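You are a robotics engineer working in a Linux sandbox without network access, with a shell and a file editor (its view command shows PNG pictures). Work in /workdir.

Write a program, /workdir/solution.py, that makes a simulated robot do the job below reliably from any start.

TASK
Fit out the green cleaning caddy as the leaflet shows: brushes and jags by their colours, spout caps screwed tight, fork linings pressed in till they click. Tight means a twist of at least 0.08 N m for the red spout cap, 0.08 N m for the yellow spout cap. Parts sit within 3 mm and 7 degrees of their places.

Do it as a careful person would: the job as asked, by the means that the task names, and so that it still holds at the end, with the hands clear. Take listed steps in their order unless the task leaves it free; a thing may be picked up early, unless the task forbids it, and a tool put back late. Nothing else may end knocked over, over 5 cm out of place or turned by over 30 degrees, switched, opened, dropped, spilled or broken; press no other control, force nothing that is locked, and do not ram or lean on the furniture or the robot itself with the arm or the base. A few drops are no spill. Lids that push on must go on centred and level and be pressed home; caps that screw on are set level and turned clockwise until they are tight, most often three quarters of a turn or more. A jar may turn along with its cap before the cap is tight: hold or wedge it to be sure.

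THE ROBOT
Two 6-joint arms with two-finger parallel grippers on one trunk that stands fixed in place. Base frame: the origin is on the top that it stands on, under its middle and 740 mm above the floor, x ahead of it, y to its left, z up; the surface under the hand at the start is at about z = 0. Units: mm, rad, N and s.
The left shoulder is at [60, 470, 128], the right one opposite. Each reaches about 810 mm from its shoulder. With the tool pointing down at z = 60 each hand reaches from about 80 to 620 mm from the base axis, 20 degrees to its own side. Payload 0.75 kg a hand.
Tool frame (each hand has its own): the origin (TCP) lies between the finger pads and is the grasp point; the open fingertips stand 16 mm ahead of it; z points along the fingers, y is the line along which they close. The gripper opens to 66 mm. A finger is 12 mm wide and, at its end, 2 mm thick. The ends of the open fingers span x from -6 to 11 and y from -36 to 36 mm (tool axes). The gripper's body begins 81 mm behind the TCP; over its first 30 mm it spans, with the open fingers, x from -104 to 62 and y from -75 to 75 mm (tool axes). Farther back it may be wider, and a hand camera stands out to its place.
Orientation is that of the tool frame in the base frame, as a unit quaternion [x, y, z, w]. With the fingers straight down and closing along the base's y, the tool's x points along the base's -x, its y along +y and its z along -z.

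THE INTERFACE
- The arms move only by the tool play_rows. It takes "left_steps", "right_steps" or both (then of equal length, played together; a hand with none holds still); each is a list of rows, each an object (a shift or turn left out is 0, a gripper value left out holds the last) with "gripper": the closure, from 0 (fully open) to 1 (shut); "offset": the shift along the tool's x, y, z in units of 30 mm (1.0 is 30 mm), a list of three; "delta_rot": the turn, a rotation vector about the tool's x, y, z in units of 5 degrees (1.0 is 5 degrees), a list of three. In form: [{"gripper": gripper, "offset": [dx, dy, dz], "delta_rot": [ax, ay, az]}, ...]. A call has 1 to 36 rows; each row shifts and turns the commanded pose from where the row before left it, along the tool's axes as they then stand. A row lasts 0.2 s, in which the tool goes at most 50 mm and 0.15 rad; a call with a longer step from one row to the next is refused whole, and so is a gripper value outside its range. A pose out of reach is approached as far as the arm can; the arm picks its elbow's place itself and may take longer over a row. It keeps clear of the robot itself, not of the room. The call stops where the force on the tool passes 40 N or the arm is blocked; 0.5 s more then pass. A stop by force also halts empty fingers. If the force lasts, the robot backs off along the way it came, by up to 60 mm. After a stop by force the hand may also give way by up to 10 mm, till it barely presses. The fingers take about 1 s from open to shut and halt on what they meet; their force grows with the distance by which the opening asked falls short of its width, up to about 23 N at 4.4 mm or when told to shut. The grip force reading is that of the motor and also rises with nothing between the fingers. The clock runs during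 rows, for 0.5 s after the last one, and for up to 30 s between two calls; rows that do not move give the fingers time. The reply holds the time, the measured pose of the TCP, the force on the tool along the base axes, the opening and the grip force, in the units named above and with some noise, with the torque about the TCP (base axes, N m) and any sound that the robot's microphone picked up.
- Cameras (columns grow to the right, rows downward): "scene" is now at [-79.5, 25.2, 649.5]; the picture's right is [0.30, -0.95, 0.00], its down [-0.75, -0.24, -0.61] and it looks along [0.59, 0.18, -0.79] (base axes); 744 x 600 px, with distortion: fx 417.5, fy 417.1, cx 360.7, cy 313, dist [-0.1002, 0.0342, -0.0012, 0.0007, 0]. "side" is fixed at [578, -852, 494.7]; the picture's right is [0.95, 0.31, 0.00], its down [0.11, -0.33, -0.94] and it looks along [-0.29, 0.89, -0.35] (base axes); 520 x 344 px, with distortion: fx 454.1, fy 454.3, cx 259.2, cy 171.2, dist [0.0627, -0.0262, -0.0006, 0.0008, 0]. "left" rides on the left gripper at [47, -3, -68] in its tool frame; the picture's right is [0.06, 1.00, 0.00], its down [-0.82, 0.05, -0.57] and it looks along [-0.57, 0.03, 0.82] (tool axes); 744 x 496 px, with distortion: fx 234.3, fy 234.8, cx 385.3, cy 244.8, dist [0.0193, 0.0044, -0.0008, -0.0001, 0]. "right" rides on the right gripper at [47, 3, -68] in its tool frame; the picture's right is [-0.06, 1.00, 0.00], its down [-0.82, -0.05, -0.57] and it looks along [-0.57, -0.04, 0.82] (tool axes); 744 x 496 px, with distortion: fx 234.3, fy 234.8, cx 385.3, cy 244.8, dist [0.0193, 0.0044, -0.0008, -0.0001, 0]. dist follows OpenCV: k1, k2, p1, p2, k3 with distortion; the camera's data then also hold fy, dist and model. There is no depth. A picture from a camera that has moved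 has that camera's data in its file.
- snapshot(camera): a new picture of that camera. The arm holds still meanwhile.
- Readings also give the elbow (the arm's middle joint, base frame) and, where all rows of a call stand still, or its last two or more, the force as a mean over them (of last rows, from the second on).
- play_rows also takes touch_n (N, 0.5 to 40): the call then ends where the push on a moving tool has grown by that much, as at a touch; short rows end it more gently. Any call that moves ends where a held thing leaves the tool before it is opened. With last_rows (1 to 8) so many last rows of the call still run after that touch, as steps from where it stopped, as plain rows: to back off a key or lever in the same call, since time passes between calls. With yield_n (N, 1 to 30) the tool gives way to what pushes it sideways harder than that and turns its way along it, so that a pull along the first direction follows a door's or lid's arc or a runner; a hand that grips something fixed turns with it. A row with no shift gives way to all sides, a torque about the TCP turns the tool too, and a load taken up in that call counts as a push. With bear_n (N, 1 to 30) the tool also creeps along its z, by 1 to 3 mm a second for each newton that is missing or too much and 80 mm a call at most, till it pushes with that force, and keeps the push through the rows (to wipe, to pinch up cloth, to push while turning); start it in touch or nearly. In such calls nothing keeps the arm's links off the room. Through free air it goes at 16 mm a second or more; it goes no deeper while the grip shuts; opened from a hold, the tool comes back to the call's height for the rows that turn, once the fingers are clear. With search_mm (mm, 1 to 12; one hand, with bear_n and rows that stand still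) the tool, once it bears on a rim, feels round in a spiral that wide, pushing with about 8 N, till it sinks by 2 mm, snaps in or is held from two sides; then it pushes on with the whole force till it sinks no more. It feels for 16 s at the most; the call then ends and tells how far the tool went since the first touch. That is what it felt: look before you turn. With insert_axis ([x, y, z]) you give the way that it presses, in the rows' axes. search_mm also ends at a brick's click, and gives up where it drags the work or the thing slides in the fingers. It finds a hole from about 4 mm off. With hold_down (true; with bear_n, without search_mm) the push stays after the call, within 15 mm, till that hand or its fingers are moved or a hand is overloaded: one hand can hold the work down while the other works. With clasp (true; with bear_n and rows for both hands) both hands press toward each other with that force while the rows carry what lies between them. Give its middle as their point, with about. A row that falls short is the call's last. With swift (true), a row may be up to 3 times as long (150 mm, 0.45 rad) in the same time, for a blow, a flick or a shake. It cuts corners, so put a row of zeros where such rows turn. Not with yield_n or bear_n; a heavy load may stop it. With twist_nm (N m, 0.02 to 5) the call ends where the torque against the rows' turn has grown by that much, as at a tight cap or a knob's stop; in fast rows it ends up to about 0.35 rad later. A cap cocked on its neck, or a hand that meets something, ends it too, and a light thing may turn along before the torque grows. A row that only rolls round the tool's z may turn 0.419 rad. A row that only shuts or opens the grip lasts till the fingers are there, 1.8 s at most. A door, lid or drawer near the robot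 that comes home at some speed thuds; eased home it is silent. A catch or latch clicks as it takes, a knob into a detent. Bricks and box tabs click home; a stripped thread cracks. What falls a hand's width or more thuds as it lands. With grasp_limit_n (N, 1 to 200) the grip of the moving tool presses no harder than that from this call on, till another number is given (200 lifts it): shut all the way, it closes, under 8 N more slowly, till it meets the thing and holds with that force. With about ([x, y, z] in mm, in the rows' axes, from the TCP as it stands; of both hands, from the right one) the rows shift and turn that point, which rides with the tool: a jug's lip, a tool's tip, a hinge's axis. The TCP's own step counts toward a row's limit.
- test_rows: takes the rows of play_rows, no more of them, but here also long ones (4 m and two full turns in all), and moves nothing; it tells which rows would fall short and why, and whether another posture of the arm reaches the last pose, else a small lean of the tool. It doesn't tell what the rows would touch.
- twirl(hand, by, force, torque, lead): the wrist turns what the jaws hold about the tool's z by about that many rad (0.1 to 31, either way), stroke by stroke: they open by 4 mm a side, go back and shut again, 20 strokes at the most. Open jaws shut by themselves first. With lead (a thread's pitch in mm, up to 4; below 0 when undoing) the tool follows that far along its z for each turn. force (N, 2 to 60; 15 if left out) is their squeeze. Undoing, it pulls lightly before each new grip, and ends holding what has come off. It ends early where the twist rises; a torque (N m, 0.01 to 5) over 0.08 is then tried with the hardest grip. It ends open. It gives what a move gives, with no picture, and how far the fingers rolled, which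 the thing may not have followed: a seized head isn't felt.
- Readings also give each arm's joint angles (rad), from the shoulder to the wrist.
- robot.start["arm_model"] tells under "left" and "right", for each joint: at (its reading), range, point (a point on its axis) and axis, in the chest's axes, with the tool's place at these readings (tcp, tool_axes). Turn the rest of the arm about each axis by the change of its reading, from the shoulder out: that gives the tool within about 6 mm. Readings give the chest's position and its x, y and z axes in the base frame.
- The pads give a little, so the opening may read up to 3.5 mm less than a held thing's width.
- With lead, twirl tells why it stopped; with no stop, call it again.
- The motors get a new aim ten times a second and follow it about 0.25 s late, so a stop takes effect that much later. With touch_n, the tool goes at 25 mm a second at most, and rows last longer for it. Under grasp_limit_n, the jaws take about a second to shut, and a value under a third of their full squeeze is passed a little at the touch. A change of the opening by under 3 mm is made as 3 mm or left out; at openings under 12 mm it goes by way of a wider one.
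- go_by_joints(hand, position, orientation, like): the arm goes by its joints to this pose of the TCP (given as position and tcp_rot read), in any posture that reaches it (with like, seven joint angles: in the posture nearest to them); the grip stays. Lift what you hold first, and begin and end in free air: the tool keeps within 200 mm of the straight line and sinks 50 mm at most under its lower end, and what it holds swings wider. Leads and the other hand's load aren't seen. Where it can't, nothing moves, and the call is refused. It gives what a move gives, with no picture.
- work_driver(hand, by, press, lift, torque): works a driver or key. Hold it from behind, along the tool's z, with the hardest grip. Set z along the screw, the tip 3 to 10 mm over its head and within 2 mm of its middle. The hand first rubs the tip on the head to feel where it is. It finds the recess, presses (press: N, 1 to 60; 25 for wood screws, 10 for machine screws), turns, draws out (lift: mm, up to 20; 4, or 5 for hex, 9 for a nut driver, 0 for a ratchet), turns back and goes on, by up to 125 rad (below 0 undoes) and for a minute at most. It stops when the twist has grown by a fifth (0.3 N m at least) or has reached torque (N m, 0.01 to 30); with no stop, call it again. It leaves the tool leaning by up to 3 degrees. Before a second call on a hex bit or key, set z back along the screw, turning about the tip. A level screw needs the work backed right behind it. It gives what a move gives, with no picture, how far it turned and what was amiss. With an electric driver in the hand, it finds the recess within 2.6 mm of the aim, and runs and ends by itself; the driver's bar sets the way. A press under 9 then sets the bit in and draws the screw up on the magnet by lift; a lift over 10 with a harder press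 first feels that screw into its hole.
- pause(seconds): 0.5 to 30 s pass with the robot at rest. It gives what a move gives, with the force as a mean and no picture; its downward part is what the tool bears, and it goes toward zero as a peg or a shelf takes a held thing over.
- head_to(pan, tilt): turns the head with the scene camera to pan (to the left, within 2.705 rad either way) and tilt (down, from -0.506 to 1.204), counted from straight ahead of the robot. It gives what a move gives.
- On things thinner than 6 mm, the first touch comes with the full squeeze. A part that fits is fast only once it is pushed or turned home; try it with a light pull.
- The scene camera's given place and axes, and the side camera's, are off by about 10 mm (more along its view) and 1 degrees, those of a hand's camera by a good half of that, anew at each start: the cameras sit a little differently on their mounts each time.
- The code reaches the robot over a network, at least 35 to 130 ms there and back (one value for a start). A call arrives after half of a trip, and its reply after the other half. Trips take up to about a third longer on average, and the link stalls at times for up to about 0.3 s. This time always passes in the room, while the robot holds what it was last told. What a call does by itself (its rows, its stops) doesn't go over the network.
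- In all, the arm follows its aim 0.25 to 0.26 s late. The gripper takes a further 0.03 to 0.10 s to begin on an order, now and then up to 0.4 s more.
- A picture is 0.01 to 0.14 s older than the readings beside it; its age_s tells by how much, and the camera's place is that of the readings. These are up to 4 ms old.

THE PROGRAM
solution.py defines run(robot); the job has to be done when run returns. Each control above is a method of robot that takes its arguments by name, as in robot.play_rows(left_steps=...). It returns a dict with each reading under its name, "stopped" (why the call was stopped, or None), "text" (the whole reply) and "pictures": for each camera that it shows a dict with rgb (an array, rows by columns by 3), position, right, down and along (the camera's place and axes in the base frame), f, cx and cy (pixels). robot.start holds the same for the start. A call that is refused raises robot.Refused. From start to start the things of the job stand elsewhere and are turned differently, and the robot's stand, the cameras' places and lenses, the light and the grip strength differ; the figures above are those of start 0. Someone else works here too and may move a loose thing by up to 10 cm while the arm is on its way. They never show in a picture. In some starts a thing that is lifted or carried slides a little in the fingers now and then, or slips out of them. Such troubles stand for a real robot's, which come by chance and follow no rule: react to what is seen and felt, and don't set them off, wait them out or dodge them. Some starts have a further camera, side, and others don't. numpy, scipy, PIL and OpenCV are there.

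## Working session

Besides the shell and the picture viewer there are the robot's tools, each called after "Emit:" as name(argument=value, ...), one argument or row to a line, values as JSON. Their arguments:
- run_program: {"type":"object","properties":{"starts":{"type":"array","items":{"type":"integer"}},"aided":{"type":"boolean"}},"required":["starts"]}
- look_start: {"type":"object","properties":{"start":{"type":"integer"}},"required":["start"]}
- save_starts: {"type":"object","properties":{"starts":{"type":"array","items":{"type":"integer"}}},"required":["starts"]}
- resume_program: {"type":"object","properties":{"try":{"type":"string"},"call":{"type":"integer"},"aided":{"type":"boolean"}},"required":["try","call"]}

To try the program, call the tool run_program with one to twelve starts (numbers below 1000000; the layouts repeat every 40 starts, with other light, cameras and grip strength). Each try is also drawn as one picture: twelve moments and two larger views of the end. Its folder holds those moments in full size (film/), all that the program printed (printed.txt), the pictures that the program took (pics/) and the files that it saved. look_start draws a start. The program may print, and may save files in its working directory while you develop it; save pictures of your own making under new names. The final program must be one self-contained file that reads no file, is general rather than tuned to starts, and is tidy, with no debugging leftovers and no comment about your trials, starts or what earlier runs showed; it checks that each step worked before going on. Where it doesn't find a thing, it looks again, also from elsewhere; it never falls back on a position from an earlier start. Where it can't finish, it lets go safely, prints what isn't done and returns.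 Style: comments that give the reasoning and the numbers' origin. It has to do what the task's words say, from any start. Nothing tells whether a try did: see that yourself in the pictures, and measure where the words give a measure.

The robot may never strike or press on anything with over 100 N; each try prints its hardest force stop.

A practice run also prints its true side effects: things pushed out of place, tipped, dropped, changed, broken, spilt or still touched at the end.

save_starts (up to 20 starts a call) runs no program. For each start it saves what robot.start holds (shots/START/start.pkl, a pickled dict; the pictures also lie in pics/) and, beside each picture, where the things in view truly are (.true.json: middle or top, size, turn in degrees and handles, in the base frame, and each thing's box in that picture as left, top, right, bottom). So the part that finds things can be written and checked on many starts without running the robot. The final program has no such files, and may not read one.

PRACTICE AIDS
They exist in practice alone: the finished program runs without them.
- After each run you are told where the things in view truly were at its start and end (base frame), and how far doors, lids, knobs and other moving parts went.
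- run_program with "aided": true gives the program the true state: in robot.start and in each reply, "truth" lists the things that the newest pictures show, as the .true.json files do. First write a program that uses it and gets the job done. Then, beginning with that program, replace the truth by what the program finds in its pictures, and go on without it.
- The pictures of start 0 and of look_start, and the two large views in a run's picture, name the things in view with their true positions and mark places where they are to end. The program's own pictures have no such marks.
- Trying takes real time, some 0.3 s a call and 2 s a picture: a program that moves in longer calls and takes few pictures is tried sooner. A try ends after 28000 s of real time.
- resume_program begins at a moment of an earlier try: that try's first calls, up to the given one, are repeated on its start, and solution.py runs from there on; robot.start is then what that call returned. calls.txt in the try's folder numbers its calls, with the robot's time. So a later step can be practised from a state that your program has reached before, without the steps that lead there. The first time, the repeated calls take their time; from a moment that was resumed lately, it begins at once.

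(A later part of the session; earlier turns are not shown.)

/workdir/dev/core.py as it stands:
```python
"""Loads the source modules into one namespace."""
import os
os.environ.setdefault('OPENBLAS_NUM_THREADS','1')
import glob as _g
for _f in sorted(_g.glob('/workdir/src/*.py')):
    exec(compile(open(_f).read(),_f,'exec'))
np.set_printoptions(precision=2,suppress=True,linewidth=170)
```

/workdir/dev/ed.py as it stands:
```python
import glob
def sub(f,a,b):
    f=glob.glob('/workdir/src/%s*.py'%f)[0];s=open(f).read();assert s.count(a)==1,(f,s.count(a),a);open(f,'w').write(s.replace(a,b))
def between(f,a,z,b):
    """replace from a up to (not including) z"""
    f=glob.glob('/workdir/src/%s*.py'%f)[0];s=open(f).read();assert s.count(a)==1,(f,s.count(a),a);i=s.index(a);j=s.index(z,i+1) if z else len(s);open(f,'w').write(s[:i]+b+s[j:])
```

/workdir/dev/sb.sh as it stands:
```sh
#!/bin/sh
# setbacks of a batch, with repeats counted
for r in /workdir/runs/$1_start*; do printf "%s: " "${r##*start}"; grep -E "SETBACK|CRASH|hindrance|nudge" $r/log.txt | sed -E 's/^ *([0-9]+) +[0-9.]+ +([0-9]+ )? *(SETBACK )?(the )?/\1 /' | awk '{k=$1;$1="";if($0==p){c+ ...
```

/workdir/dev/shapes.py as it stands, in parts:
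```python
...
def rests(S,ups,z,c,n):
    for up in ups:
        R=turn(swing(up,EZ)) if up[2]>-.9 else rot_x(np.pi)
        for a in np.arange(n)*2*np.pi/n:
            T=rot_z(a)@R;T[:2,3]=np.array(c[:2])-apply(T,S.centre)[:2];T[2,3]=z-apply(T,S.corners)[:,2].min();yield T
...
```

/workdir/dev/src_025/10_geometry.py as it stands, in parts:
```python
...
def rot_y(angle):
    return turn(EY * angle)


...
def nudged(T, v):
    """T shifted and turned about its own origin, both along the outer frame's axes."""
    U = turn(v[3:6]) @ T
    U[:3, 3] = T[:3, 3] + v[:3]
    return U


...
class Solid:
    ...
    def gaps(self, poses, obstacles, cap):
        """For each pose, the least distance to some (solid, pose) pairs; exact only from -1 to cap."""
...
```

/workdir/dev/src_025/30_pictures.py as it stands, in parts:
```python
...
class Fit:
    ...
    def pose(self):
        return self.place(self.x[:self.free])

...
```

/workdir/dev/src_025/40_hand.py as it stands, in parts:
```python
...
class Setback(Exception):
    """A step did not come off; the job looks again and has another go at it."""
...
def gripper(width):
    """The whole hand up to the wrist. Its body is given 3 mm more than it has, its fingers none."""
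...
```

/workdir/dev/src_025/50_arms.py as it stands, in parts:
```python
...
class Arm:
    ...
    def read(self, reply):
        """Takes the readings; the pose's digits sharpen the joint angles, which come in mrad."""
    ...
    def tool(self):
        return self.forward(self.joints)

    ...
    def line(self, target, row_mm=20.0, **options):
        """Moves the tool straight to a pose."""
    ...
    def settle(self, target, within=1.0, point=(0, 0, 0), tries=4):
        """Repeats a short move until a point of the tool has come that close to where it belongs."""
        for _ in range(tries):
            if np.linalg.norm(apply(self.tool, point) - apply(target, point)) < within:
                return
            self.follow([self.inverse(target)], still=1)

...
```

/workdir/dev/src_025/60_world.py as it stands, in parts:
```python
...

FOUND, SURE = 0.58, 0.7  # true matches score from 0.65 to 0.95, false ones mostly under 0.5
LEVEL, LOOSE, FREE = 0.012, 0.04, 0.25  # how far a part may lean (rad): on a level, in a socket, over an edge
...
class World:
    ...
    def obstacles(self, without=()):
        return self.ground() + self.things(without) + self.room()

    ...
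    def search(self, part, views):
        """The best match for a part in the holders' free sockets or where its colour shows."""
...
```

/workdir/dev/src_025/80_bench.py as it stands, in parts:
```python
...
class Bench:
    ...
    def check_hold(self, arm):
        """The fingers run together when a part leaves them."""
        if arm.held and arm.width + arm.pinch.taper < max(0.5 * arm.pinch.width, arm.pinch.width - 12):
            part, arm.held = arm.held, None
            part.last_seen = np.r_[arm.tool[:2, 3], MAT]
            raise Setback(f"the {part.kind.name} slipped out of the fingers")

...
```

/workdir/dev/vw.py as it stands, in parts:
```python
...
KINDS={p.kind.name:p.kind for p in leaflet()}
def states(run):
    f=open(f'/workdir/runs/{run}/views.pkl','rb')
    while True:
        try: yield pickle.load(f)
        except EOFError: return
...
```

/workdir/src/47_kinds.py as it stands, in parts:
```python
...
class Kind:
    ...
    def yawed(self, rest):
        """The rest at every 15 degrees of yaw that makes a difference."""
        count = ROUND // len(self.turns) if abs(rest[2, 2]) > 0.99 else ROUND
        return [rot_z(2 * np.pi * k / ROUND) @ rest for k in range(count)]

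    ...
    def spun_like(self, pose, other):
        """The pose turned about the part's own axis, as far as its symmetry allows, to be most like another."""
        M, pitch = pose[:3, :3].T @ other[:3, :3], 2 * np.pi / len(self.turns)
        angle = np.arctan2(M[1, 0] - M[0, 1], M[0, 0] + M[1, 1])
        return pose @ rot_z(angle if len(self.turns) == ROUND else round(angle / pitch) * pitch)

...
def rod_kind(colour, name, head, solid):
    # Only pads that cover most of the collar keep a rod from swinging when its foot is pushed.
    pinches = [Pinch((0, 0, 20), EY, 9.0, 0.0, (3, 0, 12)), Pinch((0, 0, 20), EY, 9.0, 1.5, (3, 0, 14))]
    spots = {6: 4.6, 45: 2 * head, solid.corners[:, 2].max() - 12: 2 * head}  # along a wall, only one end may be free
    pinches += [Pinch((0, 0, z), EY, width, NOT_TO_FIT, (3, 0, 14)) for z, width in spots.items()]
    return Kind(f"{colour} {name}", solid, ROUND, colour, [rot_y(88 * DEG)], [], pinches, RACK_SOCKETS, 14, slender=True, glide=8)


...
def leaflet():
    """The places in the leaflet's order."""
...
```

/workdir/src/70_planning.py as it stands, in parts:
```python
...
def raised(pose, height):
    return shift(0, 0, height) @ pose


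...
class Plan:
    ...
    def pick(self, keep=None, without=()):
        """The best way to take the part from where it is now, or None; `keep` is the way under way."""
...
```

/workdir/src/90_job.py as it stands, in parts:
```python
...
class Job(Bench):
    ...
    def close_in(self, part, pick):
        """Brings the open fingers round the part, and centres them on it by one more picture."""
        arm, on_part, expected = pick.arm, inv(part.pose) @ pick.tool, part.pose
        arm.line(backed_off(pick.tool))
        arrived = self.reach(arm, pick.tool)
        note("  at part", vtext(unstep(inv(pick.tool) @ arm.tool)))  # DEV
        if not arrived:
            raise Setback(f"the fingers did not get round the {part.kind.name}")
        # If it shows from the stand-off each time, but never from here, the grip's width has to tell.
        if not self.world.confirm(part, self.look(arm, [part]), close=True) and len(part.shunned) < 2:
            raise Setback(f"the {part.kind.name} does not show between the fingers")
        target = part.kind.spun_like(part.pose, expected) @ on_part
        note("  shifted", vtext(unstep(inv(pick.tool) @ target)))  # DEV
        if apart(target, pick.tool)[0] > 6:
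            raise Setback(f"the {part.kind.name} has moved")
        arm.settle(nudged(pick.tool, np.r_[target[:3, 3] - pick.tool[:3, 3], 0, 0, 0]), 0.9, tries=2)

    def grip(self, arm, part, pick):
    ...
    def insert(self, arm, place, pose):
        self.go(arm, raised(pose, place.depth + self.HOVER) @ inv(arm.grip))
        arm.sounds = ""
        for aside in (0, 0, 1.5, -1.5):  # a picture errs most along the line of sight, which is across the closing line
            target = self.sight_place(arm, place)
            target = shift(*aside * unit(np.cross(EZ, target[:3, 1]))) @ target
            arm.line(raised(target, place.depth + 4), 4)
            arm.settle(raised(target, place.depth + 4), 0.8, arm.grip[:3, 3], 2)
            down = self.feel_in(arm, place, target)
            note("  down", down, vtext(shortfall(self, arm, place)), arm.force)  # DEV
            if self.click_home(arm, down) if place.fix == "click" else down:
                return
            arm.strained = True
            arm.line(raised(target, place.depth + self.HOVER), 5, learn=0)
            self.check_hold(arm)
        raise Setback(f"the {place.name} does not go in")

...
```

```bash
cd /workdir/dev; python3 - <<'E'
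from ed import *
sub('47','[rot_y(88 * DEG)], [], pinches','[rot_y(88 * DEG)], [UPRIGHT], pinches')
sub('90','''        arm.settle(nudged(pick.tool, np.r_[target[:3, 3] - pick.tool[:3, 3], 0, 0, 0]), 0.9, tries=2)
''','''        if part.kind.slender and part.pose[2, 2] < 0.5:
            target = raised(target, -1.5)  # a lying rod gives the pads so little to hold that they had better touch the ground
        arm.settle(nudged(pick.tool, np.r_[target[:3, 3] - pick.tool[:3, 3], 0, 0, 0]), 0.9, tries=2)
''')
sub('90','''            arm.line(raised(target, place.depth + 4), 4)
''','''            if gripper(round(arm.width)).gaps(raised(target, place.kind.glide)[None], self.world.obstacles(), 1)[0] < -1:
                raise Setback(f"the {place.name} has turned or slid so that the hand would be in its way")
            if arm.line(raised(target, place.depth + 4), 4)["stopped"]:
                self.check_hold(arm)
                raise Setback(f"the hand was stopped over the {place.name}'s place")
''')
sub('60','FOUND, SURE = 0.58, 0.7  # true matches score from 0.65 to 0.95, false ones mostly under 0.5','FOUND, SURE = 0.58, 0.7  # a score is the share of edges and colours that fit: chance gives up to a half, and shade costs up to a third')
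E
cat > r6.py <<'E'
"""the hand's gap at every insertion picture of a batch"""
from vw import *
import core,re,glob
for run in sorted(glob.glob('/workdir/runs/%s_start*'%sys.argv[1]))[int(sys.argv[2])::2]:
    run=os.path.basename(run);L=open(f'/workdir/runs/{run}/log.txt').read().split('\n');name=None;K={}
    there=False
    for l in L:
        m=re.search(r'===== (.*)',l)
        if m: name=m.group(1)
        if ' carry ' in l: there='True' in l
        if ' grip ' in l and there: K[int(l.split()[0])]=name
    out=[]
    for d in states(run):
        if d['k'] in K and d['held']:
            PL={p.name:p for p in leaflet()};pl=PL[K[d['k']]]
            host=next((P for n,P,q in d['parts'] if q==pl.host and pl.host),d['caddy'])
            target=pl.kind.spun_like(host@pl.pose,d['tool']@d['grip'])@inv(d['grip'])
            obs=[(CADDY,d['caddy'])]+[(s,d['caddy']) for s in HOLDERS+LEAFLETS+[TABLE,MAT_SHAPE]]+[(KINDS[n].solid,P) for n,P,_ in d['parts'] if P is not None]
            g=gripper(round(d['width'])).gaps(core.raised(target,pl.kind.glide)[None],obs,8)[0]
            if g<3.5: out.append('%s@%d %.1f'%(pl.name,d['k'],g))
    print(run,len(K),out,flush=True)
E
(python3 r6.py 023 0 & python3 r6.py 023 1; wait); (python3 r6.py 027 0 & python3 r6.py 027 1; wait)
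```

```text
023_start106 18 ['red cap@511 2.6', 'yellow cap@583 3.4']
023_start105 18 ['red cap@508 3.2', 'yellow cap@595 2.6']
023_start110 19 ['red cap@640 3.1', 'yellow cap@728 2.7']
023_start107 20 ['red cap@589 2.8', 'yellow cap@692 2.9']
023_start112 20 ['red cap@683 3.2', 'yellow cap@736 3.4']
023_start111 18 ['red cap@487 3.1', 'yellow cap@583 3.2']
023_start115 18 ['yellow cap@627 3.0']
023_start113 18 ['yellow cap@554 3.3', 'yellow cap@578 2.6']
023_start117 31 ['yellow cap@673 3.0', 'yellow cap@785 3.2', 'yellow cap@908 1.9', 'yellow cap@932 2.0', 'yellow cap@975 2.2', 'yellow cap@1054 2.9', 'yellow cap@1078 1.8', 'yellow cap@1102 2.1', 'yellow cap@1126 2.2', 'yellow cap@1197 1.9', 'yellow cap@1229 3.2', 'yellow cap@1375 3.1']
023_start116 31 ['red cap@630 2.5', 'red cap@661 3.3', 'red cap@686 3.2', 'red cap@710 2.4', 'red cap@749 2.2', 'red cap@775 2.1', 'red cap@815 2.8', 'red cap@874 3.3', 'red cap@905 2.9', 'red cap@938 3.5', 'red cap@970 2.5', 'red cap@1097 3.3', 'yellow cap@1159 2.5', 'red cap@1705 2.2']
023_start54 19 ['red cap@497 2.9', 'yellow cap@550 3.0']
023_start95 18 ['red cap@585 3.0', 'yellow cap@723 2.8']
027_start64 7 []
027_start65 7 []
027_start67 15 ['blue brush@771 -3.8']
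027_start66 16 ['blue jag@469 -34.4', 'blue jag@500 -35.9', 'blue jag@515 -35.2', 'blue jag@531 -35.2', 'blue jag@544 -34.8']
027_start69 7 []
027_start68 7 []
027_start71 6 []
027_start70 7 []
```

```bash
cd /workdir/dev; echo '{}' > only.json; echo '{}' > tests.json; python3 -c "
import core
k=core.JAGS['red'];print(k.key_heights,len(list(k.yawed(k.rests[1]))))"
```

```text
[np.float64(14.416644133628605)] 1
```

Emit:
run_program(
  starts=[132,133,134,135,136,137,138,139,140,141,142,143],
  aided=true,
)

```text
start 132: the program ran to its end; ended at 1324 s after 997 calls; force stops 0; side effects: none; picture: runs/028_start132/film.png
truly, at the start (base frame, mm): caddy fork middle [445.0, 475.0, 85.0], turned -90.0 degrees; caddy fork middle [445.0, 545.0, 85.0], turned -90.0 degrees; three colour tip block middle [312.0, 501.0, 32.0], turned 79.0 degrees; red bore brush middle [455.0, 212.0, 56.0], turned -90.0 degrees; yellow bore brush middle [455.0, 380.0, 56.0], turned -90.0 degrees; blue bore brush middle [455.0, 156.0, 56.0], turned -90.0 degrees; red patch jag middle [455.0, 100.0, 47.0], turned -90.0 degrees; yellow patch jag middle [455.0, 268.0, 47.0], turned -90.0 degrees; blue patch jag middle [455.0, 324.0, 47.0], turned -90.0 degrees; square solvent bottle middle [595.0, 30.0, 25.0], turned -9.0 degrees; square oil bottle middle [169.0, -114.0, 40.0], turned 112.0 degrees; patch tin middle [172.0, 14.0, 21.0], turned -133.0 degrees; wooden rod handle middle [410.0, -155.0, 71.0], turned -90.0 degrees; brass rod guide middle [200.0, -67.0, 27.0], turned 76.0 degrees; orange fork lining middle [489.0, 621.0, 25.0], turned 40.0 degrees; orange fork lining middle [370.0, 630.0, 34.0], turned -90.0 degrees
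truly, at the end (base frame, mm): caddy fork middle [311.0, 402.0, 90.0], turned -90.0 degrees; caddy fork middle [310.0, 77.0, 90.0], turned -90.0 degrees; three colour tip block middle [279.0, 314.0, 42.0], turned -90.0 degrees; red bore brush middle [294.0, 349.0, 86.0], turned -65.0 degrees; yellow bore brush middle [293.0, 314.0, 86.0], turned 33.0 degrees; blue bore brush middle [293.0, 279.0, 86.0], turned 102.0 degrees; red patch jag middle [264.0, 349.0, 77.0], turned 16.0 degrees; yellow patch jag middle [264.0, 314.0, 77.0], turned -99.0 degrees; blue patch jag middle [263.0, 279.0, 77.0], turned -76.0 degrees; square solvent bottle middle [348.0, 200.0, 61.0], turned 2.0 degrees; square oil bottle middle [281.0, 138.0, 58.0], turned 1.0 degrees; patch tin middle [275.0, 211.0, 43.0], turned 38.0 degrees; wooden rod handle middle [353.0, 344.0, 75.0], turned 78.0 degrees; brass rod guide middle [353.0, 284.0, 57.0], turned 49.0 degrees; orange fork lining middle [310.0, 77.0, 142.0], turned -90.0 degrees; orange fork lining middle [311.0, 402.0, 142.0], turned -90.0 degrees
The caddy is fitted out.

start 133: the program ran to its end; ended at 1482 s after 1088 calls; force stops 0; side effects: none; picture: runs/028_start133/film.png
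truly, at the start (base frame, mm): caddy fork middle [445.0, 375.0, 85.0], turned -90.0 degrees; caddy fork middle [445.0, 445.0, 85.0], turned -90.0 degrees; three colour tip block middle [334.0, 430.0, 32.0], turned -110.0 degrees; red bore brush middle [455.0, 112.0, 56.0], turned -90.0 degrees; yellow bore brush middle [455.0, 280.0, 56.0], turned -90.0 degrees; blue bore brush middle [455.0, 56.0, 56.0], turned -90.0 degrees; red patch jag middle [455.0, 0.0, 47.0], turned -90.0 degrees; yellow patch jag middle [455.0, 168.0, 47.0], turned -90.0 degrees; blue patch jag middle [455.0, 224.0, 47.0], turned -90.0 degrees; square solvent bottle middle [583.0, -215.0, 22.0], turned 151.0 degrees; square oil bottle middle [201.0, -127.0, 52.0], turned 146.0 degrees; patch tin middle [168.0, 175.0, 15.0], turned -145.0 degrees; wooden rod handle middle [410.0, -255.0, 71.0], turned -90.0 degrees; brass rod guide middle [466.0, -262.0, 27.0], turned -99.0 degrees; orange fork lining middle [489.0, 542.0, 25.0], turned -29.0 degrees; orange fork lining middle [429.0, 515.0, 25.0], turned -18.0 degrees
truly, at the end (base frame, mm): caddy fork middle [310.0, 302.0, 90.0], turned -90.0 degrees; caddy fork middle [311.0, -23.0, 90.0], turned 90.0 degrees; three colour tip block middle [279.0, 215.0, 42.0], turned -90.0 degrees; red bore brush middle [294.0, 250.0, 86.0], turned 103.0 degrees; yellow bore brush middle [294.0, 215.0, 86.0], turned 66.0 degrees; blue bore brush middle [294.0, 180.0, 86.0], turned 121.0 degrees; red patch jag middle [264.0, 250.0, 77.0], turned -67.0 degrees; yellow patch jag middle [264.0, 215.0, 77.0], turned -167.0 degrees; blue patch jag middle [265.0, 180.0, 77.0], turned -124.0 degrees; square solvent bottle middle [348.0, 100.0, 61.0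], turned -90.0 degrees; square oil bottle middle [281.0, 37.0, 58.0], turned 179.0 degrees; patch tin middle [274.0, 113.0, 43.0], turned -114.0 degrees; wooden rod handle middle [353.0, 244.0, 75.0], turned 158.0 degrees; brass rod guide middle [352.0, 184.0, 57.0], turned -67.0 degrees; orange fork lining middle [311.0, -23.0, 142.0], turned 90.0 degrees; orange fork lining middle [310.0, 302.0, 142.0], turned 90.0 degrees
The caddy is fitted out.

start 134: the program ran to its end; ended at 1280 s after 934 calls; force stops 0; side effects: none; picture: runs/028_start134/film.png
truly, at the start (base frame, mm): caddy fork middle [445.0, 525.0, 85.0], turned -90.0 degrees; caddy fork middle [445.0, 595.0, 85.0], turned -90.0 degrees; three colour tip block middle [217.0, 594.0, 32.0], turned 35.0 degrees; red bore brush middle [455.0, 262.0, 56.0], turned -90.0 degrees; yellow bore brush middle [455.0, 430.0, 56.0], turned -90.0 degrees; blue bore brush middle [455.0, 206.0, 56.0], turned -90.0 degrees; red patch jag middle [455.0, 150.0, 47.0], turned -90.0 degrees; yellow patch jag middle [455.0, 318.0, 47.0], turned -90.0 degrees; blue patch jag middle [455.0, 374.0, 47.0], turned -90.0 degrees; square solvent bottle middle [335.0, -73.0, 55.0], turned -96.0 degrees; square oil bottle middle [197.0, 76.0, 52.0], turned -125.0 degrees; patch tin middle [174.0, 287.0, 21.0], turned 4.0 degrees; wooden rod handle middle [410.0, -105.0, 71.0], turned -90.0 degrees; brass rod guide middle [389.0, 3.0, 27.0], turned -28.0 degrees; orange fork lining middle [499.0, 674.0, 25.0], turned -39.0 degrees; orange fork lining middle [406.0, 698.0, 25.0], turned 25.0 degrees
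truly, at the end (base frame, mm): caddy fork middle [310.0, 452.0, 90.0], turned -90.0 degrees; caddy fork middle [310.0, 128.0, 90.0], turned -90.0 degrees; three colour tip block middle [277.0, 366.0, 42.0], turned -90.0 degrees; red bore brush middle [293.0, 400.0, 86.0], turned -98.0 degrees; yellow bore brush middle [292.0, 366.0, 86.0], turned 32.0 degrees; blue bore brush middle [292.0, 331.0, 86.0], turned 89.0 degrees; red patch jag middle [262.0, 400.0, 77.0], turned -62.0 degrees; yellow patch jag middle [262.0, 366.0, 77.0], turned 145.0 degrees; blue patch jag middle [262.0, 331.0, 77.0], turned 27.0 degrees; square solvent bottle middle [348.0, 250.0, 61.0], turned 91.0 degrees; square oil bottle middle [280.0, 188.0, 58.0], turned -89.0 degrees; patch tin middle [275.0, 261.0, 43.0], turned -158.0 degrees; wooden rod handle middle [352.0, 396.0, 75.0], turned 55.0 degrees; brass rod guide middle [352.0, 335.0, 57.0], turned 147.0 degrees; orange fork lining middle [310.0, 128.0, 142.0], turned -90.0 degrees; orange fork lining middle [310.0, 452.0, 142.0], turned -90.0 degrees
The caddy is fitted out.

start 135: the program ran to its end; ended at 1400 s after 1055 calls; force stops 0; side effects: none; picture: runs/028_start135/film.png
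truly, at the start (base frame, mm): caddy fork middle [445.0, 425.0, 85.0], turned -90.0 degrees; caddy fork middle [445.0, 495.0, 85.0], turned -90.0 degrees; three colour tip block middle [323.0, 499.0, 32.0], turned 30.0 degrees; red bore brush middle [455.0, 162.0, 56.0], turned -90.0 degrees; yellow bore brush middle [455.0, 330.0, 56.0], turned -90.0 degrees; blue bore brush middle [455.0, 106.0, 56.0], turned -90.0 degrees; red patch jag middle [455.0, 50.0, 47.0], turned -90.0 degrees; yellow patch jag middle [455.0, 218.0, 47.0], turned -90.0 degrees; blue patch jag middle [455.0, 274.0, 47.0], turned -90.0 degrees; square solvent bottle middle [378.0, -36.0, 55.0], turned -33.0 degrees; square oil bottle middle [198.0, -156.0, 52.0], turned 119.0 degrees; patch tin middle [200.0, -78.0, 27.0], turned 129.0 degrees; wooden rod handle middle [410.0, -205.0, 71.0], turned -90.0 degrees; brass rod guide middle [446.0, -46.0, 27.0], turned -28.0 degrees; orange fork lining middle [479.0, 562.0, 25.0], turned 170.0 degrees; orange fork lining middle [370.0, 580.0, 34.0], turned -90.0 degrees
truly, at the end (base frame, mm): caddy fork middle [310.0, 352.0, 90.0], turned -90.0 degrees; caddy fork middle [310.0, 28.0, 90.0], turned 90.0 degrees; three colour tip block middle [279.0, 265.0, 42.0], turned -90.0 degrees; red bore brush middle [293.0, 300.0, 86.0], turned -60.0 degrees; yellow bore brush middle [293.0, 266.0, 86.0], turned 52.0 degrees; blue bore brush middle [293.0, 230.0, 86.0], turned 98.0 degrees; red patch jag middle [264.0, 300.0, 77.0], turned 78.0 degrees; yellow patch jag middle [264.0, 265.0, 77.0], turned -157.0 degrees; blue patch jag middle [263.0, 231.0, 77.0], turned -146.0 degrees; square solvent bottle middle [348.0, 150.0, 61.0], turned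 2.0 degrees; square oil bottle middle [280.0, 88.0, 58.0], turned -178.0 degrees; patch tin middle [273.0, 161.0, 43.0], turned -102.0 degrees; wooden rod handle middle [351.0, 296.0, 75.0], turned -75.0 degrees; brass rod guide middle [352.0, 235.0, 57.0], turned 38.0 degrees; orange fork lining middle [310.0, 28.0, 142.0], turned -90.0 degrees; orange fork lining middle [310.0, 352.0, 142.0], turned 90.0 degrees
The caddy is fitted out.

start 136: the program ran to its end; ended at 1538 s after 1108 calls; force stops 0; side effects: none; picture: runs/028_start136/film.png
truly, at the start (base frame, mm): caddy fork middle [445.0, 425.0, 85.0], turned -90.0 degrees; caddy fork middle [445.0, 495.0, 85.0], turned -90.0 degrees; three colour tip block middle [277.0, 468.0, 32.0], turned 77.0 degrees; red bore brush middle [455.0, 162.0, 56.0], turned -90.0 degrees; yellow bore brush middle [455.0, 330.0, 56.0], turned -90.0 degrees; blue bore brush middle [455.0, 106.0, 56.0], turned -90.0 degrees; red patch jag middle [455.0, 50.0, 47.0], turned -90.0 degrees; yellow patch jag middle [455.0, 218.0, 47.0], turned -90.0 degrees; blue patch jag middle [455.0, 274.0, 47.0], turned -90.0 degrees; square solvent bottle middle [594.0, -204.0, 22.0], turned 148.0 degrees; square oil bottle middle [248.0, -211.0, 52.0], turned -13.0 degrees; patch tin middle [184.0, -119.0, 23.0], turned -43.0 degrees; wooden rod handle middle [410.0, -205.0, 71.0], turned -90.0 degrees; brass rod guide middle [539.0, -63.0, 8.0], turned 113.0 degrees; orange fork lining middle [473.0, 558.0, 25.0], turned 108.0 degrees; orange fork lining middle [351.0, 554.0, 25.0], turned 61.0 degrees
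truly, at the end (base frame, mm): caddy fork middle [310.0, 352.0, 90.0], turned -90.0 degrees; caddy fork middle [310.0, 28.0, 90.0], turned -90.0 degrees; three colour tip block middle [277.0, 266.0, 42.0], turned -90.0 degrees; red bore brush middle [292.0, 300.0, 86.0], turned 150.0 degrees; yellow bore brush middle [292.0, 266.0, 86.0], turned -158.0 degrees; blue bore brush middle [292.0, 231.0, 86.0], turned 104.0 degrees; red patch jag middle [262.0, 301.0, 77.0], turned -65.0 degrees; yellow patch jag middle [262.0, 265.0, 77.0], turned -75.0 degrees; blue patch jag middle [262.0, 230.0, 77.0], turned 125.0 degrees; square solvent bottle middle [349.0, 151.0, 61.0], turned 180.0 degrees; square oil bottle middle [280.0, 88.0, 58.0], turned 2.0 degrees; patch tin middle [273.0, 162.0, 43.0], turned -107.0 degrees; wooden rod handle middle [352.0, 295.0, 75.0], turned -84.0 degrees; brass rod guide middle [352.0, 235.0, 57.0], turned -67.0 degrees; orange fork lining middle [310.0, 28.0, 142.0], turned -90.0 degrees; orange fork lining middle [310.0, 352.0, 142.0], turned -89.0 degrees
The caddy is fitted out.

start 137: the program ran to its end; ended at 1575 s after 1187 calls; force stops 0; side effects: none; picture: runs/028_start137/film.png
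truly, at the start (base frame, mm): caddy fork middle [445.0, 425.0, 85.0], turned -90.0 degrees; caddy fork middle [445.0, 495.0, 85.0], turned -90.0 degrees; three colour tip block middle [328.0, 466.0, 32.0], turned 102.0 degrees; red bore brush middle [455.0, 162.0, 56.0], turned -90.0 degrees; yellow bore brush middle [455.0, 330.0, 56.0], turned -90.0 degrees; blue bore brush middle [455.0, 106.0, 56.0], turned -90.0 degrees; red patch jag middle [455.0, 50.0, 47.0], turned -90.0 degrees; yellow patch jag middle [455.0, 218.0, 47.0], turned -90.0 degrees; blue patch jag middle [455.0, 274.0, 47.0], turned -90.0 degrees; square solvent bottle middle [579.0, -226.0, 22.0], turned -7.0 degrees; square oil bottle middle [211.0, -109.0, 52.0], turned -170.0 degrees; patch tin middle [544.0, -69.0, 15.0], turned -26.0 degrees; wooden rod handle middle [410.0, -205.0, 71.0], turned -90.0 degrees; brass rod guide middle [225.0, -182.0, 27.0], turned -67.0 degrees; orange fork lining middle [512.0, 600.0, 23.0], turned 0.0 degrees; orange fork lining middle [372.0, 560.0, 25.0], turned 67.0 degrees
truly, at the end (base frame, mm): caddy fork middle [312.0, 352.0, 90.0], turned -90.0 degrees; caddy fork middle [310.0, 29.0, 90.0], turned 90.0 degrees; three colour tip block middle [278.0, 265.0, 42.0], turned -90.0 degrees; red bore brush middle [293.0, 300.0, 86.0], turned -84.0 degrees; yellow bore brush middle [293.0, 265.0, 86.0], turned 30.0 degrees; blue bore brush middle [293.0, 230.0, 86.0], turned 104.0 degrees; red patch jag middle [263.0, 301.0, 77.0], turned -72.0 degrees; yellow patch jag middle [264.0, 265.0, 77.0], turned -143.0 degrees; blue patch jag middle [264.0, 230.0, 77.0], turned -108.0 degrees; square solvent bottle middle [349.0, 150.0, 61.0], turned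 2.0 degrees; square oil bottle middle [281.0, 88.0, 58.0], turned -178.0 degrees; patch tin middle [275.0, 162.0, 43.0], turned 109.0 degrees; wooden rod handle middle [353.0, 295.0, 75.0], turned -76.0 degrees; brass rod guide middle [353.0, 235.0, 57.0], turned 134.0 degrees; orange fork lining middle [310.0, 29.0, 142.0], turned 90.0 degrees; orange fork lining middle [312.0, 352.0, 142.0], turned -90.0 degrees
The caddy is fitted out.

start 138: the program ran to its end; ended at 1522 s after 1048 calls; force stops 0; side effects: none; picture: runs/028_start138/film.png
truly, at the start (base frame, mm): caddy fork middle [445.0, 375.0, 85.0], turned -90.0 degrees; caddy fork middle [445.0, 445.0, 85.0], turned -90.0 degrees; three colour tip block middle [316.0, 386.0, 32.0], turned -163.0 degrees; red bore brush middle [455.0, 112.0, 56.0], turned -90.0 degrees; yellow bore brush middle [455.0, 280.0, 56.0], turned -90.0 degrees; blue bore brush middle [455.0, 56.0, 56.0], turned -90.0 degrees; red patch jag middle [455.0, 0.0, 47.0], turned -90.0 degrees; yellow patch jag middle [455.0, 168.0, 47.0], turned -90.0 degrees; blue patch jag middle [455.0, 224.0, 47.0], turned -90.0 degrees; square solvent bottle middle [536.0, -119.0, 43.0], turned -110.0 degrees; square oil bottle middle [489.0, -211.0, 52.0], turned -10.0 degrees; patch tin middle [180.0, 1.0, 22.0], turned -157.0 degrees; wooden rod handle middle [410.0, -255.0, 71.0], turned -90.0 degrees; brass rod guide middle [461.0, -78.0, 27.0], turned -71.0 degrees; orange fork lining middle [476.0, 521.0, 25.0], turned 113.0 degrees; orange fork lining middle [370.0, 530.0, 34.0], turned -90.0 degrees
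truly, at the end (base frame, mm): caddy fork middle [311.0, 302.0, 90.0], turned -90.0 degrees; caddy fork middle [311.0, -23.0, 90.0], turned 90.0 degrees; three colour tip block middle [279.0, 215.0, 42.0], turned -90.0 degrees; red bore brush middle [294.0, 249.0, 86.0], turned 103.0 degrees; yellow bore brush middle [294.0, 215.0, 86.0], turned 63.0 degrees; blue bore brush middle [294.0, 180.0, 86.0], turned 109.0 degrees; red patch jag middle [264.0, 249.0, 77.0], turned 138.0 degrees; yellow patch jag middle [264.0, 215.0, 77.0], turned 55.0 degrees; blue patch jag middle [264.0, 180.0, 77.0], turned -140.0 degrees; square solvent bottle middle [349.0, 100.0, 61.0], turned -89.0 degrees; square oil bottle middle [280.0, 38.0, 58.0], turned 91.0 degrees; patch tin middle [275.0, 111.0, 43.0], turned 145.0 degrees; wooden rod handle middle [352.0, 245.0, 75.0], turned 179.0 degrees; brass rod guide middle [353.0, 184.0, 57.0], turned -7.0 degrees; orange fork lining middle [311.0, -23.0, 142.0], turned -90.0 degrees; orange fork lining middle [311.0, 302.0, 142.0], turned 90.0 degrees
The caddy is fitted out.

start 139: the program ran to its end; ended at 1282 s after 936 calls; force stops 0; side effects: none; picture: runs/028_start139/film.png
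truly, at the start (base frame, mm): caddy fork middle [445.0, 425.0, 85.0], turned -90.0 degrees; caddy fork middle [445.0, 495.0, 85.0], turned -90.0 degrees; three colour tip block middle [253.0, 518.0, 32.0], turned 83.0 degrees; red bore brush middle [455.0, 162.0, 56.0], turned -90.0 degrees; yellow bore brush middle [455.0, 330.0, 56.0], turned -90.0 degrees; blue bore brush middle [455.0, 106.0, 56.0], turned -90.0 degrees; red patch jag middle [455.0, 50.0, 47.0], turned -90.0 degrees; yellow patch jag middle [455.0, 218.0, 47.0], turned -90.0 degrees; blue patch jag middle [455.0, 274.0, 47.0], turned -90.0 degrees; square solvent bottle middle [581.0, -219.0, 22.0], turned 111.0 degrees; square oil bottle middle [240.0, -164.0, 52.0], turned -51.0 degrees; patch tin middle [426.0, -65.0, 27.0], turned -112.0 degrees; wooden rod handle middle [410.0, -205.0, 71.0], turned -90.0 degrees; brass rod guide middle [368.0, -22.0, 27.0], turned 176.0 degrees; orange fork lining middle [445.0, 579.0, 25.0], turned -117.0 degrees; orange fork lining middle [346.0, 558.0, 25.0], turned 33.0 degrees
truly, at the end (base frame, mm): caddy fork middle [310.0, 351.0, 90.0], turned -90.0 degrees; caddy fork middle [310.0, 28.0, 90.0], turned -90.0 degrees; three colour tip block middle [277.0, 265.0, 42.0], turned -90.0 degrees; red bore brush middle [292.0, 299.0, 86.0], turned -82.0 degrees; yellow bore brush middle [292.0, 264.0, 86.0], turned 68.0 degrees; blue bore brush middle [292.0, 230.0, 86.0], turned 114.0 degrees; red patch jag middle [262.0, 299.0, 77.0], turned -76.0 degrees; yellow patch jag middle [262.0, 265.0, 77.0], turned 62.0 degrees; blue patch jag middle [263.0, 230.0, 77.0], turned 29.0 degrees; square solvent bottle middle [349.0, 150.0, 61.0], turned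 180.0 degrees; square oil bottle middle [280.0, 88.0, 58.0], turned -1.0 degrees; patch tin middle [275.0, 161.0, 43.0], turned 116.0 degrees; wooden rod handle middle [351.0, 296.0, 75.0], turned -74.0 degrees; brass rod guide middle [352.0, 235.0, 57.0], turned -85.0 degrees; orange fork lining middle [310.0, 28.0, 142.0], turned 90.0 degrees; orange fork lining middle [310.0, 351.0, 142.0], turned 90.0 degrees
The caddy is fitted out.

start 140: the program ran to its end; ended at 1233 s after 903 calls; force stops 0; side effects: none; picture: runs/028_start140/film.png
truly, at the start (base frame, mm): caddy fork middle [445.0, 525.0, 85.0], turned -90.0 degrees; caddy fork middle [445.0, 595.0, 85.0], turned -90.0 degrees; three colour tip block middle [209.0, 595.0, 32.0], turned -173.0 degrees; red bore brush middle [455.0, 262.0, 56.0], turned -90.0 degrees; yellow bore brush middle [455.0, 430.0, 56.0], turned -90.0 degrees; blue bore brush middle [455.0, 206.0, 56.0], turned -90.0 degrees; red patch jag middle [455.0, 150.0, 47.0], turned -90.0 degrees; yellow patch jag middle [455.0, 318.0, 47.0], turned -90.0 degrees; blue patch jag middle [455.0, 374.0, 47.0], turned -90.0 degrees; square solvent bottle middle [409.0, 36.0, 55.0], turned -5.0 degrees; square oil bottle middle [480.0, -64.0, 52.0], turned 89.0 degrees; patch tin middle [166.0, 143.0, 15.0], turned 2.0 degrees; wooden rod handle middle [410.0, -105.0, 71.0], turned -90.0 degrees; brass rod guide middle [498.0, 56.0, 27.0], turned 179.0 degrees; orange fork lining middle [433.0, 660.0, 25.0], turned 152.0 degrees; orange fork lining middle [370.0, 680.0, 34.0], turned -90.0 degrees
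truly, at the end (base frame, mm): caddy fork middle [311.0, 452.0, 90.0], turned -90.0 degrees; caddy fork middle [310.0, 127.0, 90.0], turned -90.0 degrees; three colour tip block middle [278.0, 364.0, 42.0], turned -90.0 degrees; red bore brush middle [293.0, 399.0, 86.0], turned -69.0 degrees; yellow bore brush middle [293.0, 364.0, 86.0], turned 52.0 degrees; blue bore brush middle [292.0, 329.0, 86.0], turned 75.0 degrees; red patch jag middle [263.0, 399.0, 77.0], turned -79.0 degrees; yellow patch jag middle [263.0, 364.0, 77.0], turned -22.0 degrees; blue patch jag middle [263.0, 329.0, 77.0], turned -88.0 degrees; square solvent bottle middle [348.0, 250.0, 61.0], turned -1.0 degrees; square oil bottle middle [280.0, 188.0, 58.0], turned -88.0 degrees; patch tin middle [273.0, 262.0, 43.0], turned 29.0 degrees; wooden rod handle middle [352.0, 394.0, 75.0], turned 97.0 degrees; brass rod guide middle [352.0, 335.0, 57.0], turned -158.0 degrees; orange fork lining middle [310.0, 127.0, 142.0], turned 90.0 degrees; orange fork lining middle [311.0, 452.0, 142.0], turned -90.0 degrees
The caddy is fitted out.

start 141: the program ran to its end; ended at 1503 s after 1190 calls; force stops 0; side effects: none; picture: runs/028_start141/film.png
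truly, at the start (base frame, mm): caddy fork middle [445.0, 475.0, 85.0], turned -90.0 degrees; caddy fork middle [445.0, 545.0, 85.0], turned -90.0 degrees; three colour tip block middle [239.0, 616.0, 32.0], turned -37.0 degrees; red bore brush middle [455.0, 212.0, 56.0], turned -90.0 degrees; yellow bore brush middle [455.0, 380.0, 56.0], turned -90.0 degrees; blue bore brush middle [455.0, 156.0, 56.0], turned -90.0 degrees; red patch jag middle [455.0, 100.0, 47.0], turned -90.0 degrees; yellow patch jag middle [455.0, 268.0, 47.0], turned -90.0 degrees; blue patch jag middle [455.0, 324.0, 47.0], turned -90.0 degrees; square solvent bottle middle [593.0, -68.0, 22.0], turned 172.0 degrees; square oil bottle middle [417.0, -63.0, 52.0], turned 35.0 degrees; patch tin middle [172.0, -53.0, 21.0], turned 102.0 degrees; wooden rod handle middle [410.0, -155.0, 71.0], turned -90.0 degrees; brass rod guide middle [347.0, -137.0, 27.0], turned -136.0 degrees; orange fork lining middle [443.0, 651.0, 25.0], turned 59.0 degrees; orange fork lining middle [360.0, 572.0, 25.0], turned -49.0 degrees
truly, at the end (base frame, mm): caddy fork middle [310.0, 403.0, 90.0], turned -90.0 degrees; caddy fork middle [310.0, 79.0, 90.0], turned -90.0 degrees; three colour tip block middle [278.0, 317.0, 42.0], turned -90.0 degrees; red bore brush middle [293.0, 352.0, 86.0], turned -34.0 degrees; yellow bore brush middle [293.0, 317.0, 86.0], turned 15.0 degrees; blue bore brush middle [292.0, 282.0, 86.0], turned -67.0 degrees; red patch jag middle [263.0, 351.0, 77.0], turned -46.0 degrees; yellow patch jag middle [263.0, 317.0, 77.0], turned -179.0 degrees; blue patch jag middle [263.0, 282.0, 77.0], turned -173.0 degrees; square solvent bottle middle [653.0, -40.0, 22.0],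 turned 105.0 degrees; square oil bottle middle [279.0, 139.0, 58.0], turned -180.0 degrees; patch tin middle [274.0, 212.0, 43.0], turned 62.0 degrees; wooden rod handle middle [352.0, 345.0, 75.0], turned 68.0 degrees; brass rod guide middle [351.0, 286.0, 57.0], turned -70.0 degrees; orange fork lining middle [310.0, 79.0, 142.0], turned -90.0 degrees; orange fork lining middle [310.0, 403.0, 142.0], turned -90.0 degrees
Giving up on the solvent bottle: the solvent bottle can't be gripped where it lies.
Giving up on the solvent bottle: the solvent bottle can't be gripped where it lies.
Not done: solvent bottle, red cap

start 142: the program ran to its end; ended at 1549 s after 1127 calls; force stops 0; side effects: none; picture: runs/028_start142/film.png
truly, at the start (base frame, mm): caddy fork middle [445.0, 375.0, 85.0], turned -90.0 degrees; caddy fork middle [445.0, 445.0, 85.0], turned -90.0 degrees; three colour tip block middle [319.0, 420.0, 32.0], turned -43.0 degrees; red bore brush middle [455.0, 112.0, 56.0], turned -90.0 degrees; yellow bore brush middle [455.0, 280.0, 56.0], turned -90.0 degrees; blue bore brush middle [455.0, 56.0, 56.0], turned -90.0 degrees; red patch jag middle [455.0, 0.0, 47.0], turned -90.0 degrees; yellow patch jag middle [455.0, 168.0, 47.0], turned -90.0 degrees; blue patch jag middle [455.0, 224.0, 47.0], turned -90.0 degrees; square solvent bottle middle [209.0, -109.0, 55.0], turned 97.0 degrees; square oil bottle middle [533.0, -125.0, 40.0], turned -90.0 degrees; patch tin middle [183.0, 3.0, 23.0], turned -14.0 degrees; wooden rod handle middle [410.0, -255.0, 71.0], turned -90.0 degrees; brass rod guide middle [302.0, -121.0, 27.0], turned 119.0 degrees; orange fork lining middle [493.0, 548.0, 25.0], turned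 -14.0 degrees; orange fork lining middle [413.0, 548.0, 25.0], turned -118.0 degrees
truly, at the end (base frame, mm): caddy fork middle [311.0, 302.0, 90.0], turned -90.0 degrees; caddy fork middle [310.0, -22.0, 90.0], turned 90.0 degrees; three colour tip block middle [278.0, 215.0, 42.0], turned -89.0 degrees; red bore brush middle [293.0, 251.0, 86.0], turned -46.0 degrees; yellow bore brush middle [293.0, 216.0, 86.0], turned 50.0 degrees; blue bore brush middle [294.0, 181.0, 86.0], turned 109.0 degrees; red patch jag middle [262.0, 250.0, 77.0], turned -22.0 degrees; yellow patch jag middle [263.0, 215.0, 77.0], turned -58.0 degrees; blue patch jag middle [263.0, 180.0, 77.0], turned -68.0 degrees; square solvent bottle middle [348.0, 100.0, 61.0], turned 0.0 degrees; square oil bottle middle [279.0, 38.0, 58.0], turned -180.0 degrees; patch tin middle [275.0, 113.0, 43.0], turned -36.0 degrees; wooden rod handle middle [352.0, 245.0, 75.0], turned -153.0 degrees; brass rod guide middle [352.0, 185.0, 57.0], turned 36.0 degrees; orange fork lining middle [310.0, -22.0, 142.0], turned -90.0 degrees; orange fork lining middle [311.0, 302.0, 142.0], turned -90.0 degrees
The caddy is fitted out.

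start 143: the program ran to its end; ended at 1588 s after 1129 calls; force stops 0; side effects: none; picture: runs/028_start143/film.png
truly, at the start (base frame, mm): caddy fork middle [445.0, 425.0, 85.0], turned -90.0 degrees; caddy fork middle [445.0, 495.0, 85.0], turned -90.0 degrees; three colour tip block middle [217.0, 537.0, 32.0], turned 147.0 degrees; red bore brush middle [455.0, 162.0, 56.0], turned -90.0 degrees; yellow bore brush middle [455.0, 330.0, 56.0], turned -90.0 degrees; blue bore brush middle [455.0, 106.0, 56.0], turned -90.0 degrees; red patch jag middle [455.0, 50.0, 47.0], turned -90.0 degrees; yellow patch jag middle [455.0, 218.0, 47.0], turned -90.0 degrees; blue patch jag middle [455.0, 274.0, 47.0], turned -90.0 degrees; square solvent bottle middle [457.0, -93.0, 55.0], turned -102.0 degrees; square oil bottle middle [114.0, -4.0, 17.0], turned 77.0 degrees; patch tin middle [166.0, -143.0, 15.0], turned 177.0 degrees; wooden rod handle middle [410.0, -205.0, 71.0], turned -90.0 degrees; brass rod guide middle [516.0, -155.0, 15.0], turned 77.0 degrees; orange fork lining middle [455.0, 580.0, 34.0], turned -90.0 degrees; orange fork lining middle [354.0, 536.0, 25.0], turned -118.0 degrees
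truly, at the end (base frame, mm): caddy fork middle [311.0, 352.0, 90.0], turned -90.0 degrees; caddy fork middle [311.0, 27.0, 90.0], turned 90.0 degrees; three colour tip block middle [277.0, 266.0, 42.0], turned -90.0 degrees; red bore brush middle [293.0, 301.0, 86.0], turned -49.0 degrees; yellow bore brush middle [292.0, 266.0, 86.0], turned 17.0 degrees; blue bore brush middle [292.0, 231.0, 86.0], turned 100.0 degrees; red patch jag middle [263.0, 301.0, 77.0], turned 90.0 degrees; yellow patch jag middle [262.0, 265.0, 77.0], turned -58.0 degrees; blue patch jag middle [263.0, 231.0, 77.0], turned -58.0 degrees; square solvent bottle middle [349.0, 150.0, 61.0], turned -180.0 degrees; square oil bottle middle [280.0, 88.0, 58.0], turned -1.0 degrees; patch tin middle [274.0, 163.0, 43.0], turned 110.0 degrees; wooden rod handle middle [352.0, 296.0, 75.0], turned -80.0 degrees; brass rod guide middle [352.0, 235.0, 57.0], turned 112.0 degrees; orange fork lining middle [311.0, 27.0, 142.0], turned 90.0 degrees; orange fork lining middle [311.0, 352.0, 142.0], turned 89.0 degrees
The caddy is fitted out.
```

```bash
cd /workdir/dev; W=1500 ./sb.sh 028 | cut -c1-1500
```

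```text
132: 118 fingers did not get round the brass guide; 456 solvent bottle does not show between the fingers
133: 79 tip block is no longer where it was
134: 529 yellow cap is no longer where it was
135: 
136: 417 fingers did not get round the solvent bottle
137: 148 brass guide slipped out of the fingers
138: 
139: 
140: 294 blue jag does not go in
141: 346 fingers did not get round the blue brush; 369 fingers did not close on the blue brush as they should; 413 solvent bottle is no longer where it was; 416 solvent bottle can't be gripped where it lies x9; 749 right fork does not go in; 915 arm can't go that way; 916 it found no way there; nothing moved; 1153 solvent bottle can't be gripped where it lies x10
142: 102 tip block is no longer where it was; 1041 there is no clear way x2
143: 297 fingers did not close on the blue jag as they should; 357 blue jag does not sit in its place; 572 oil bottle is no longer where it was
```

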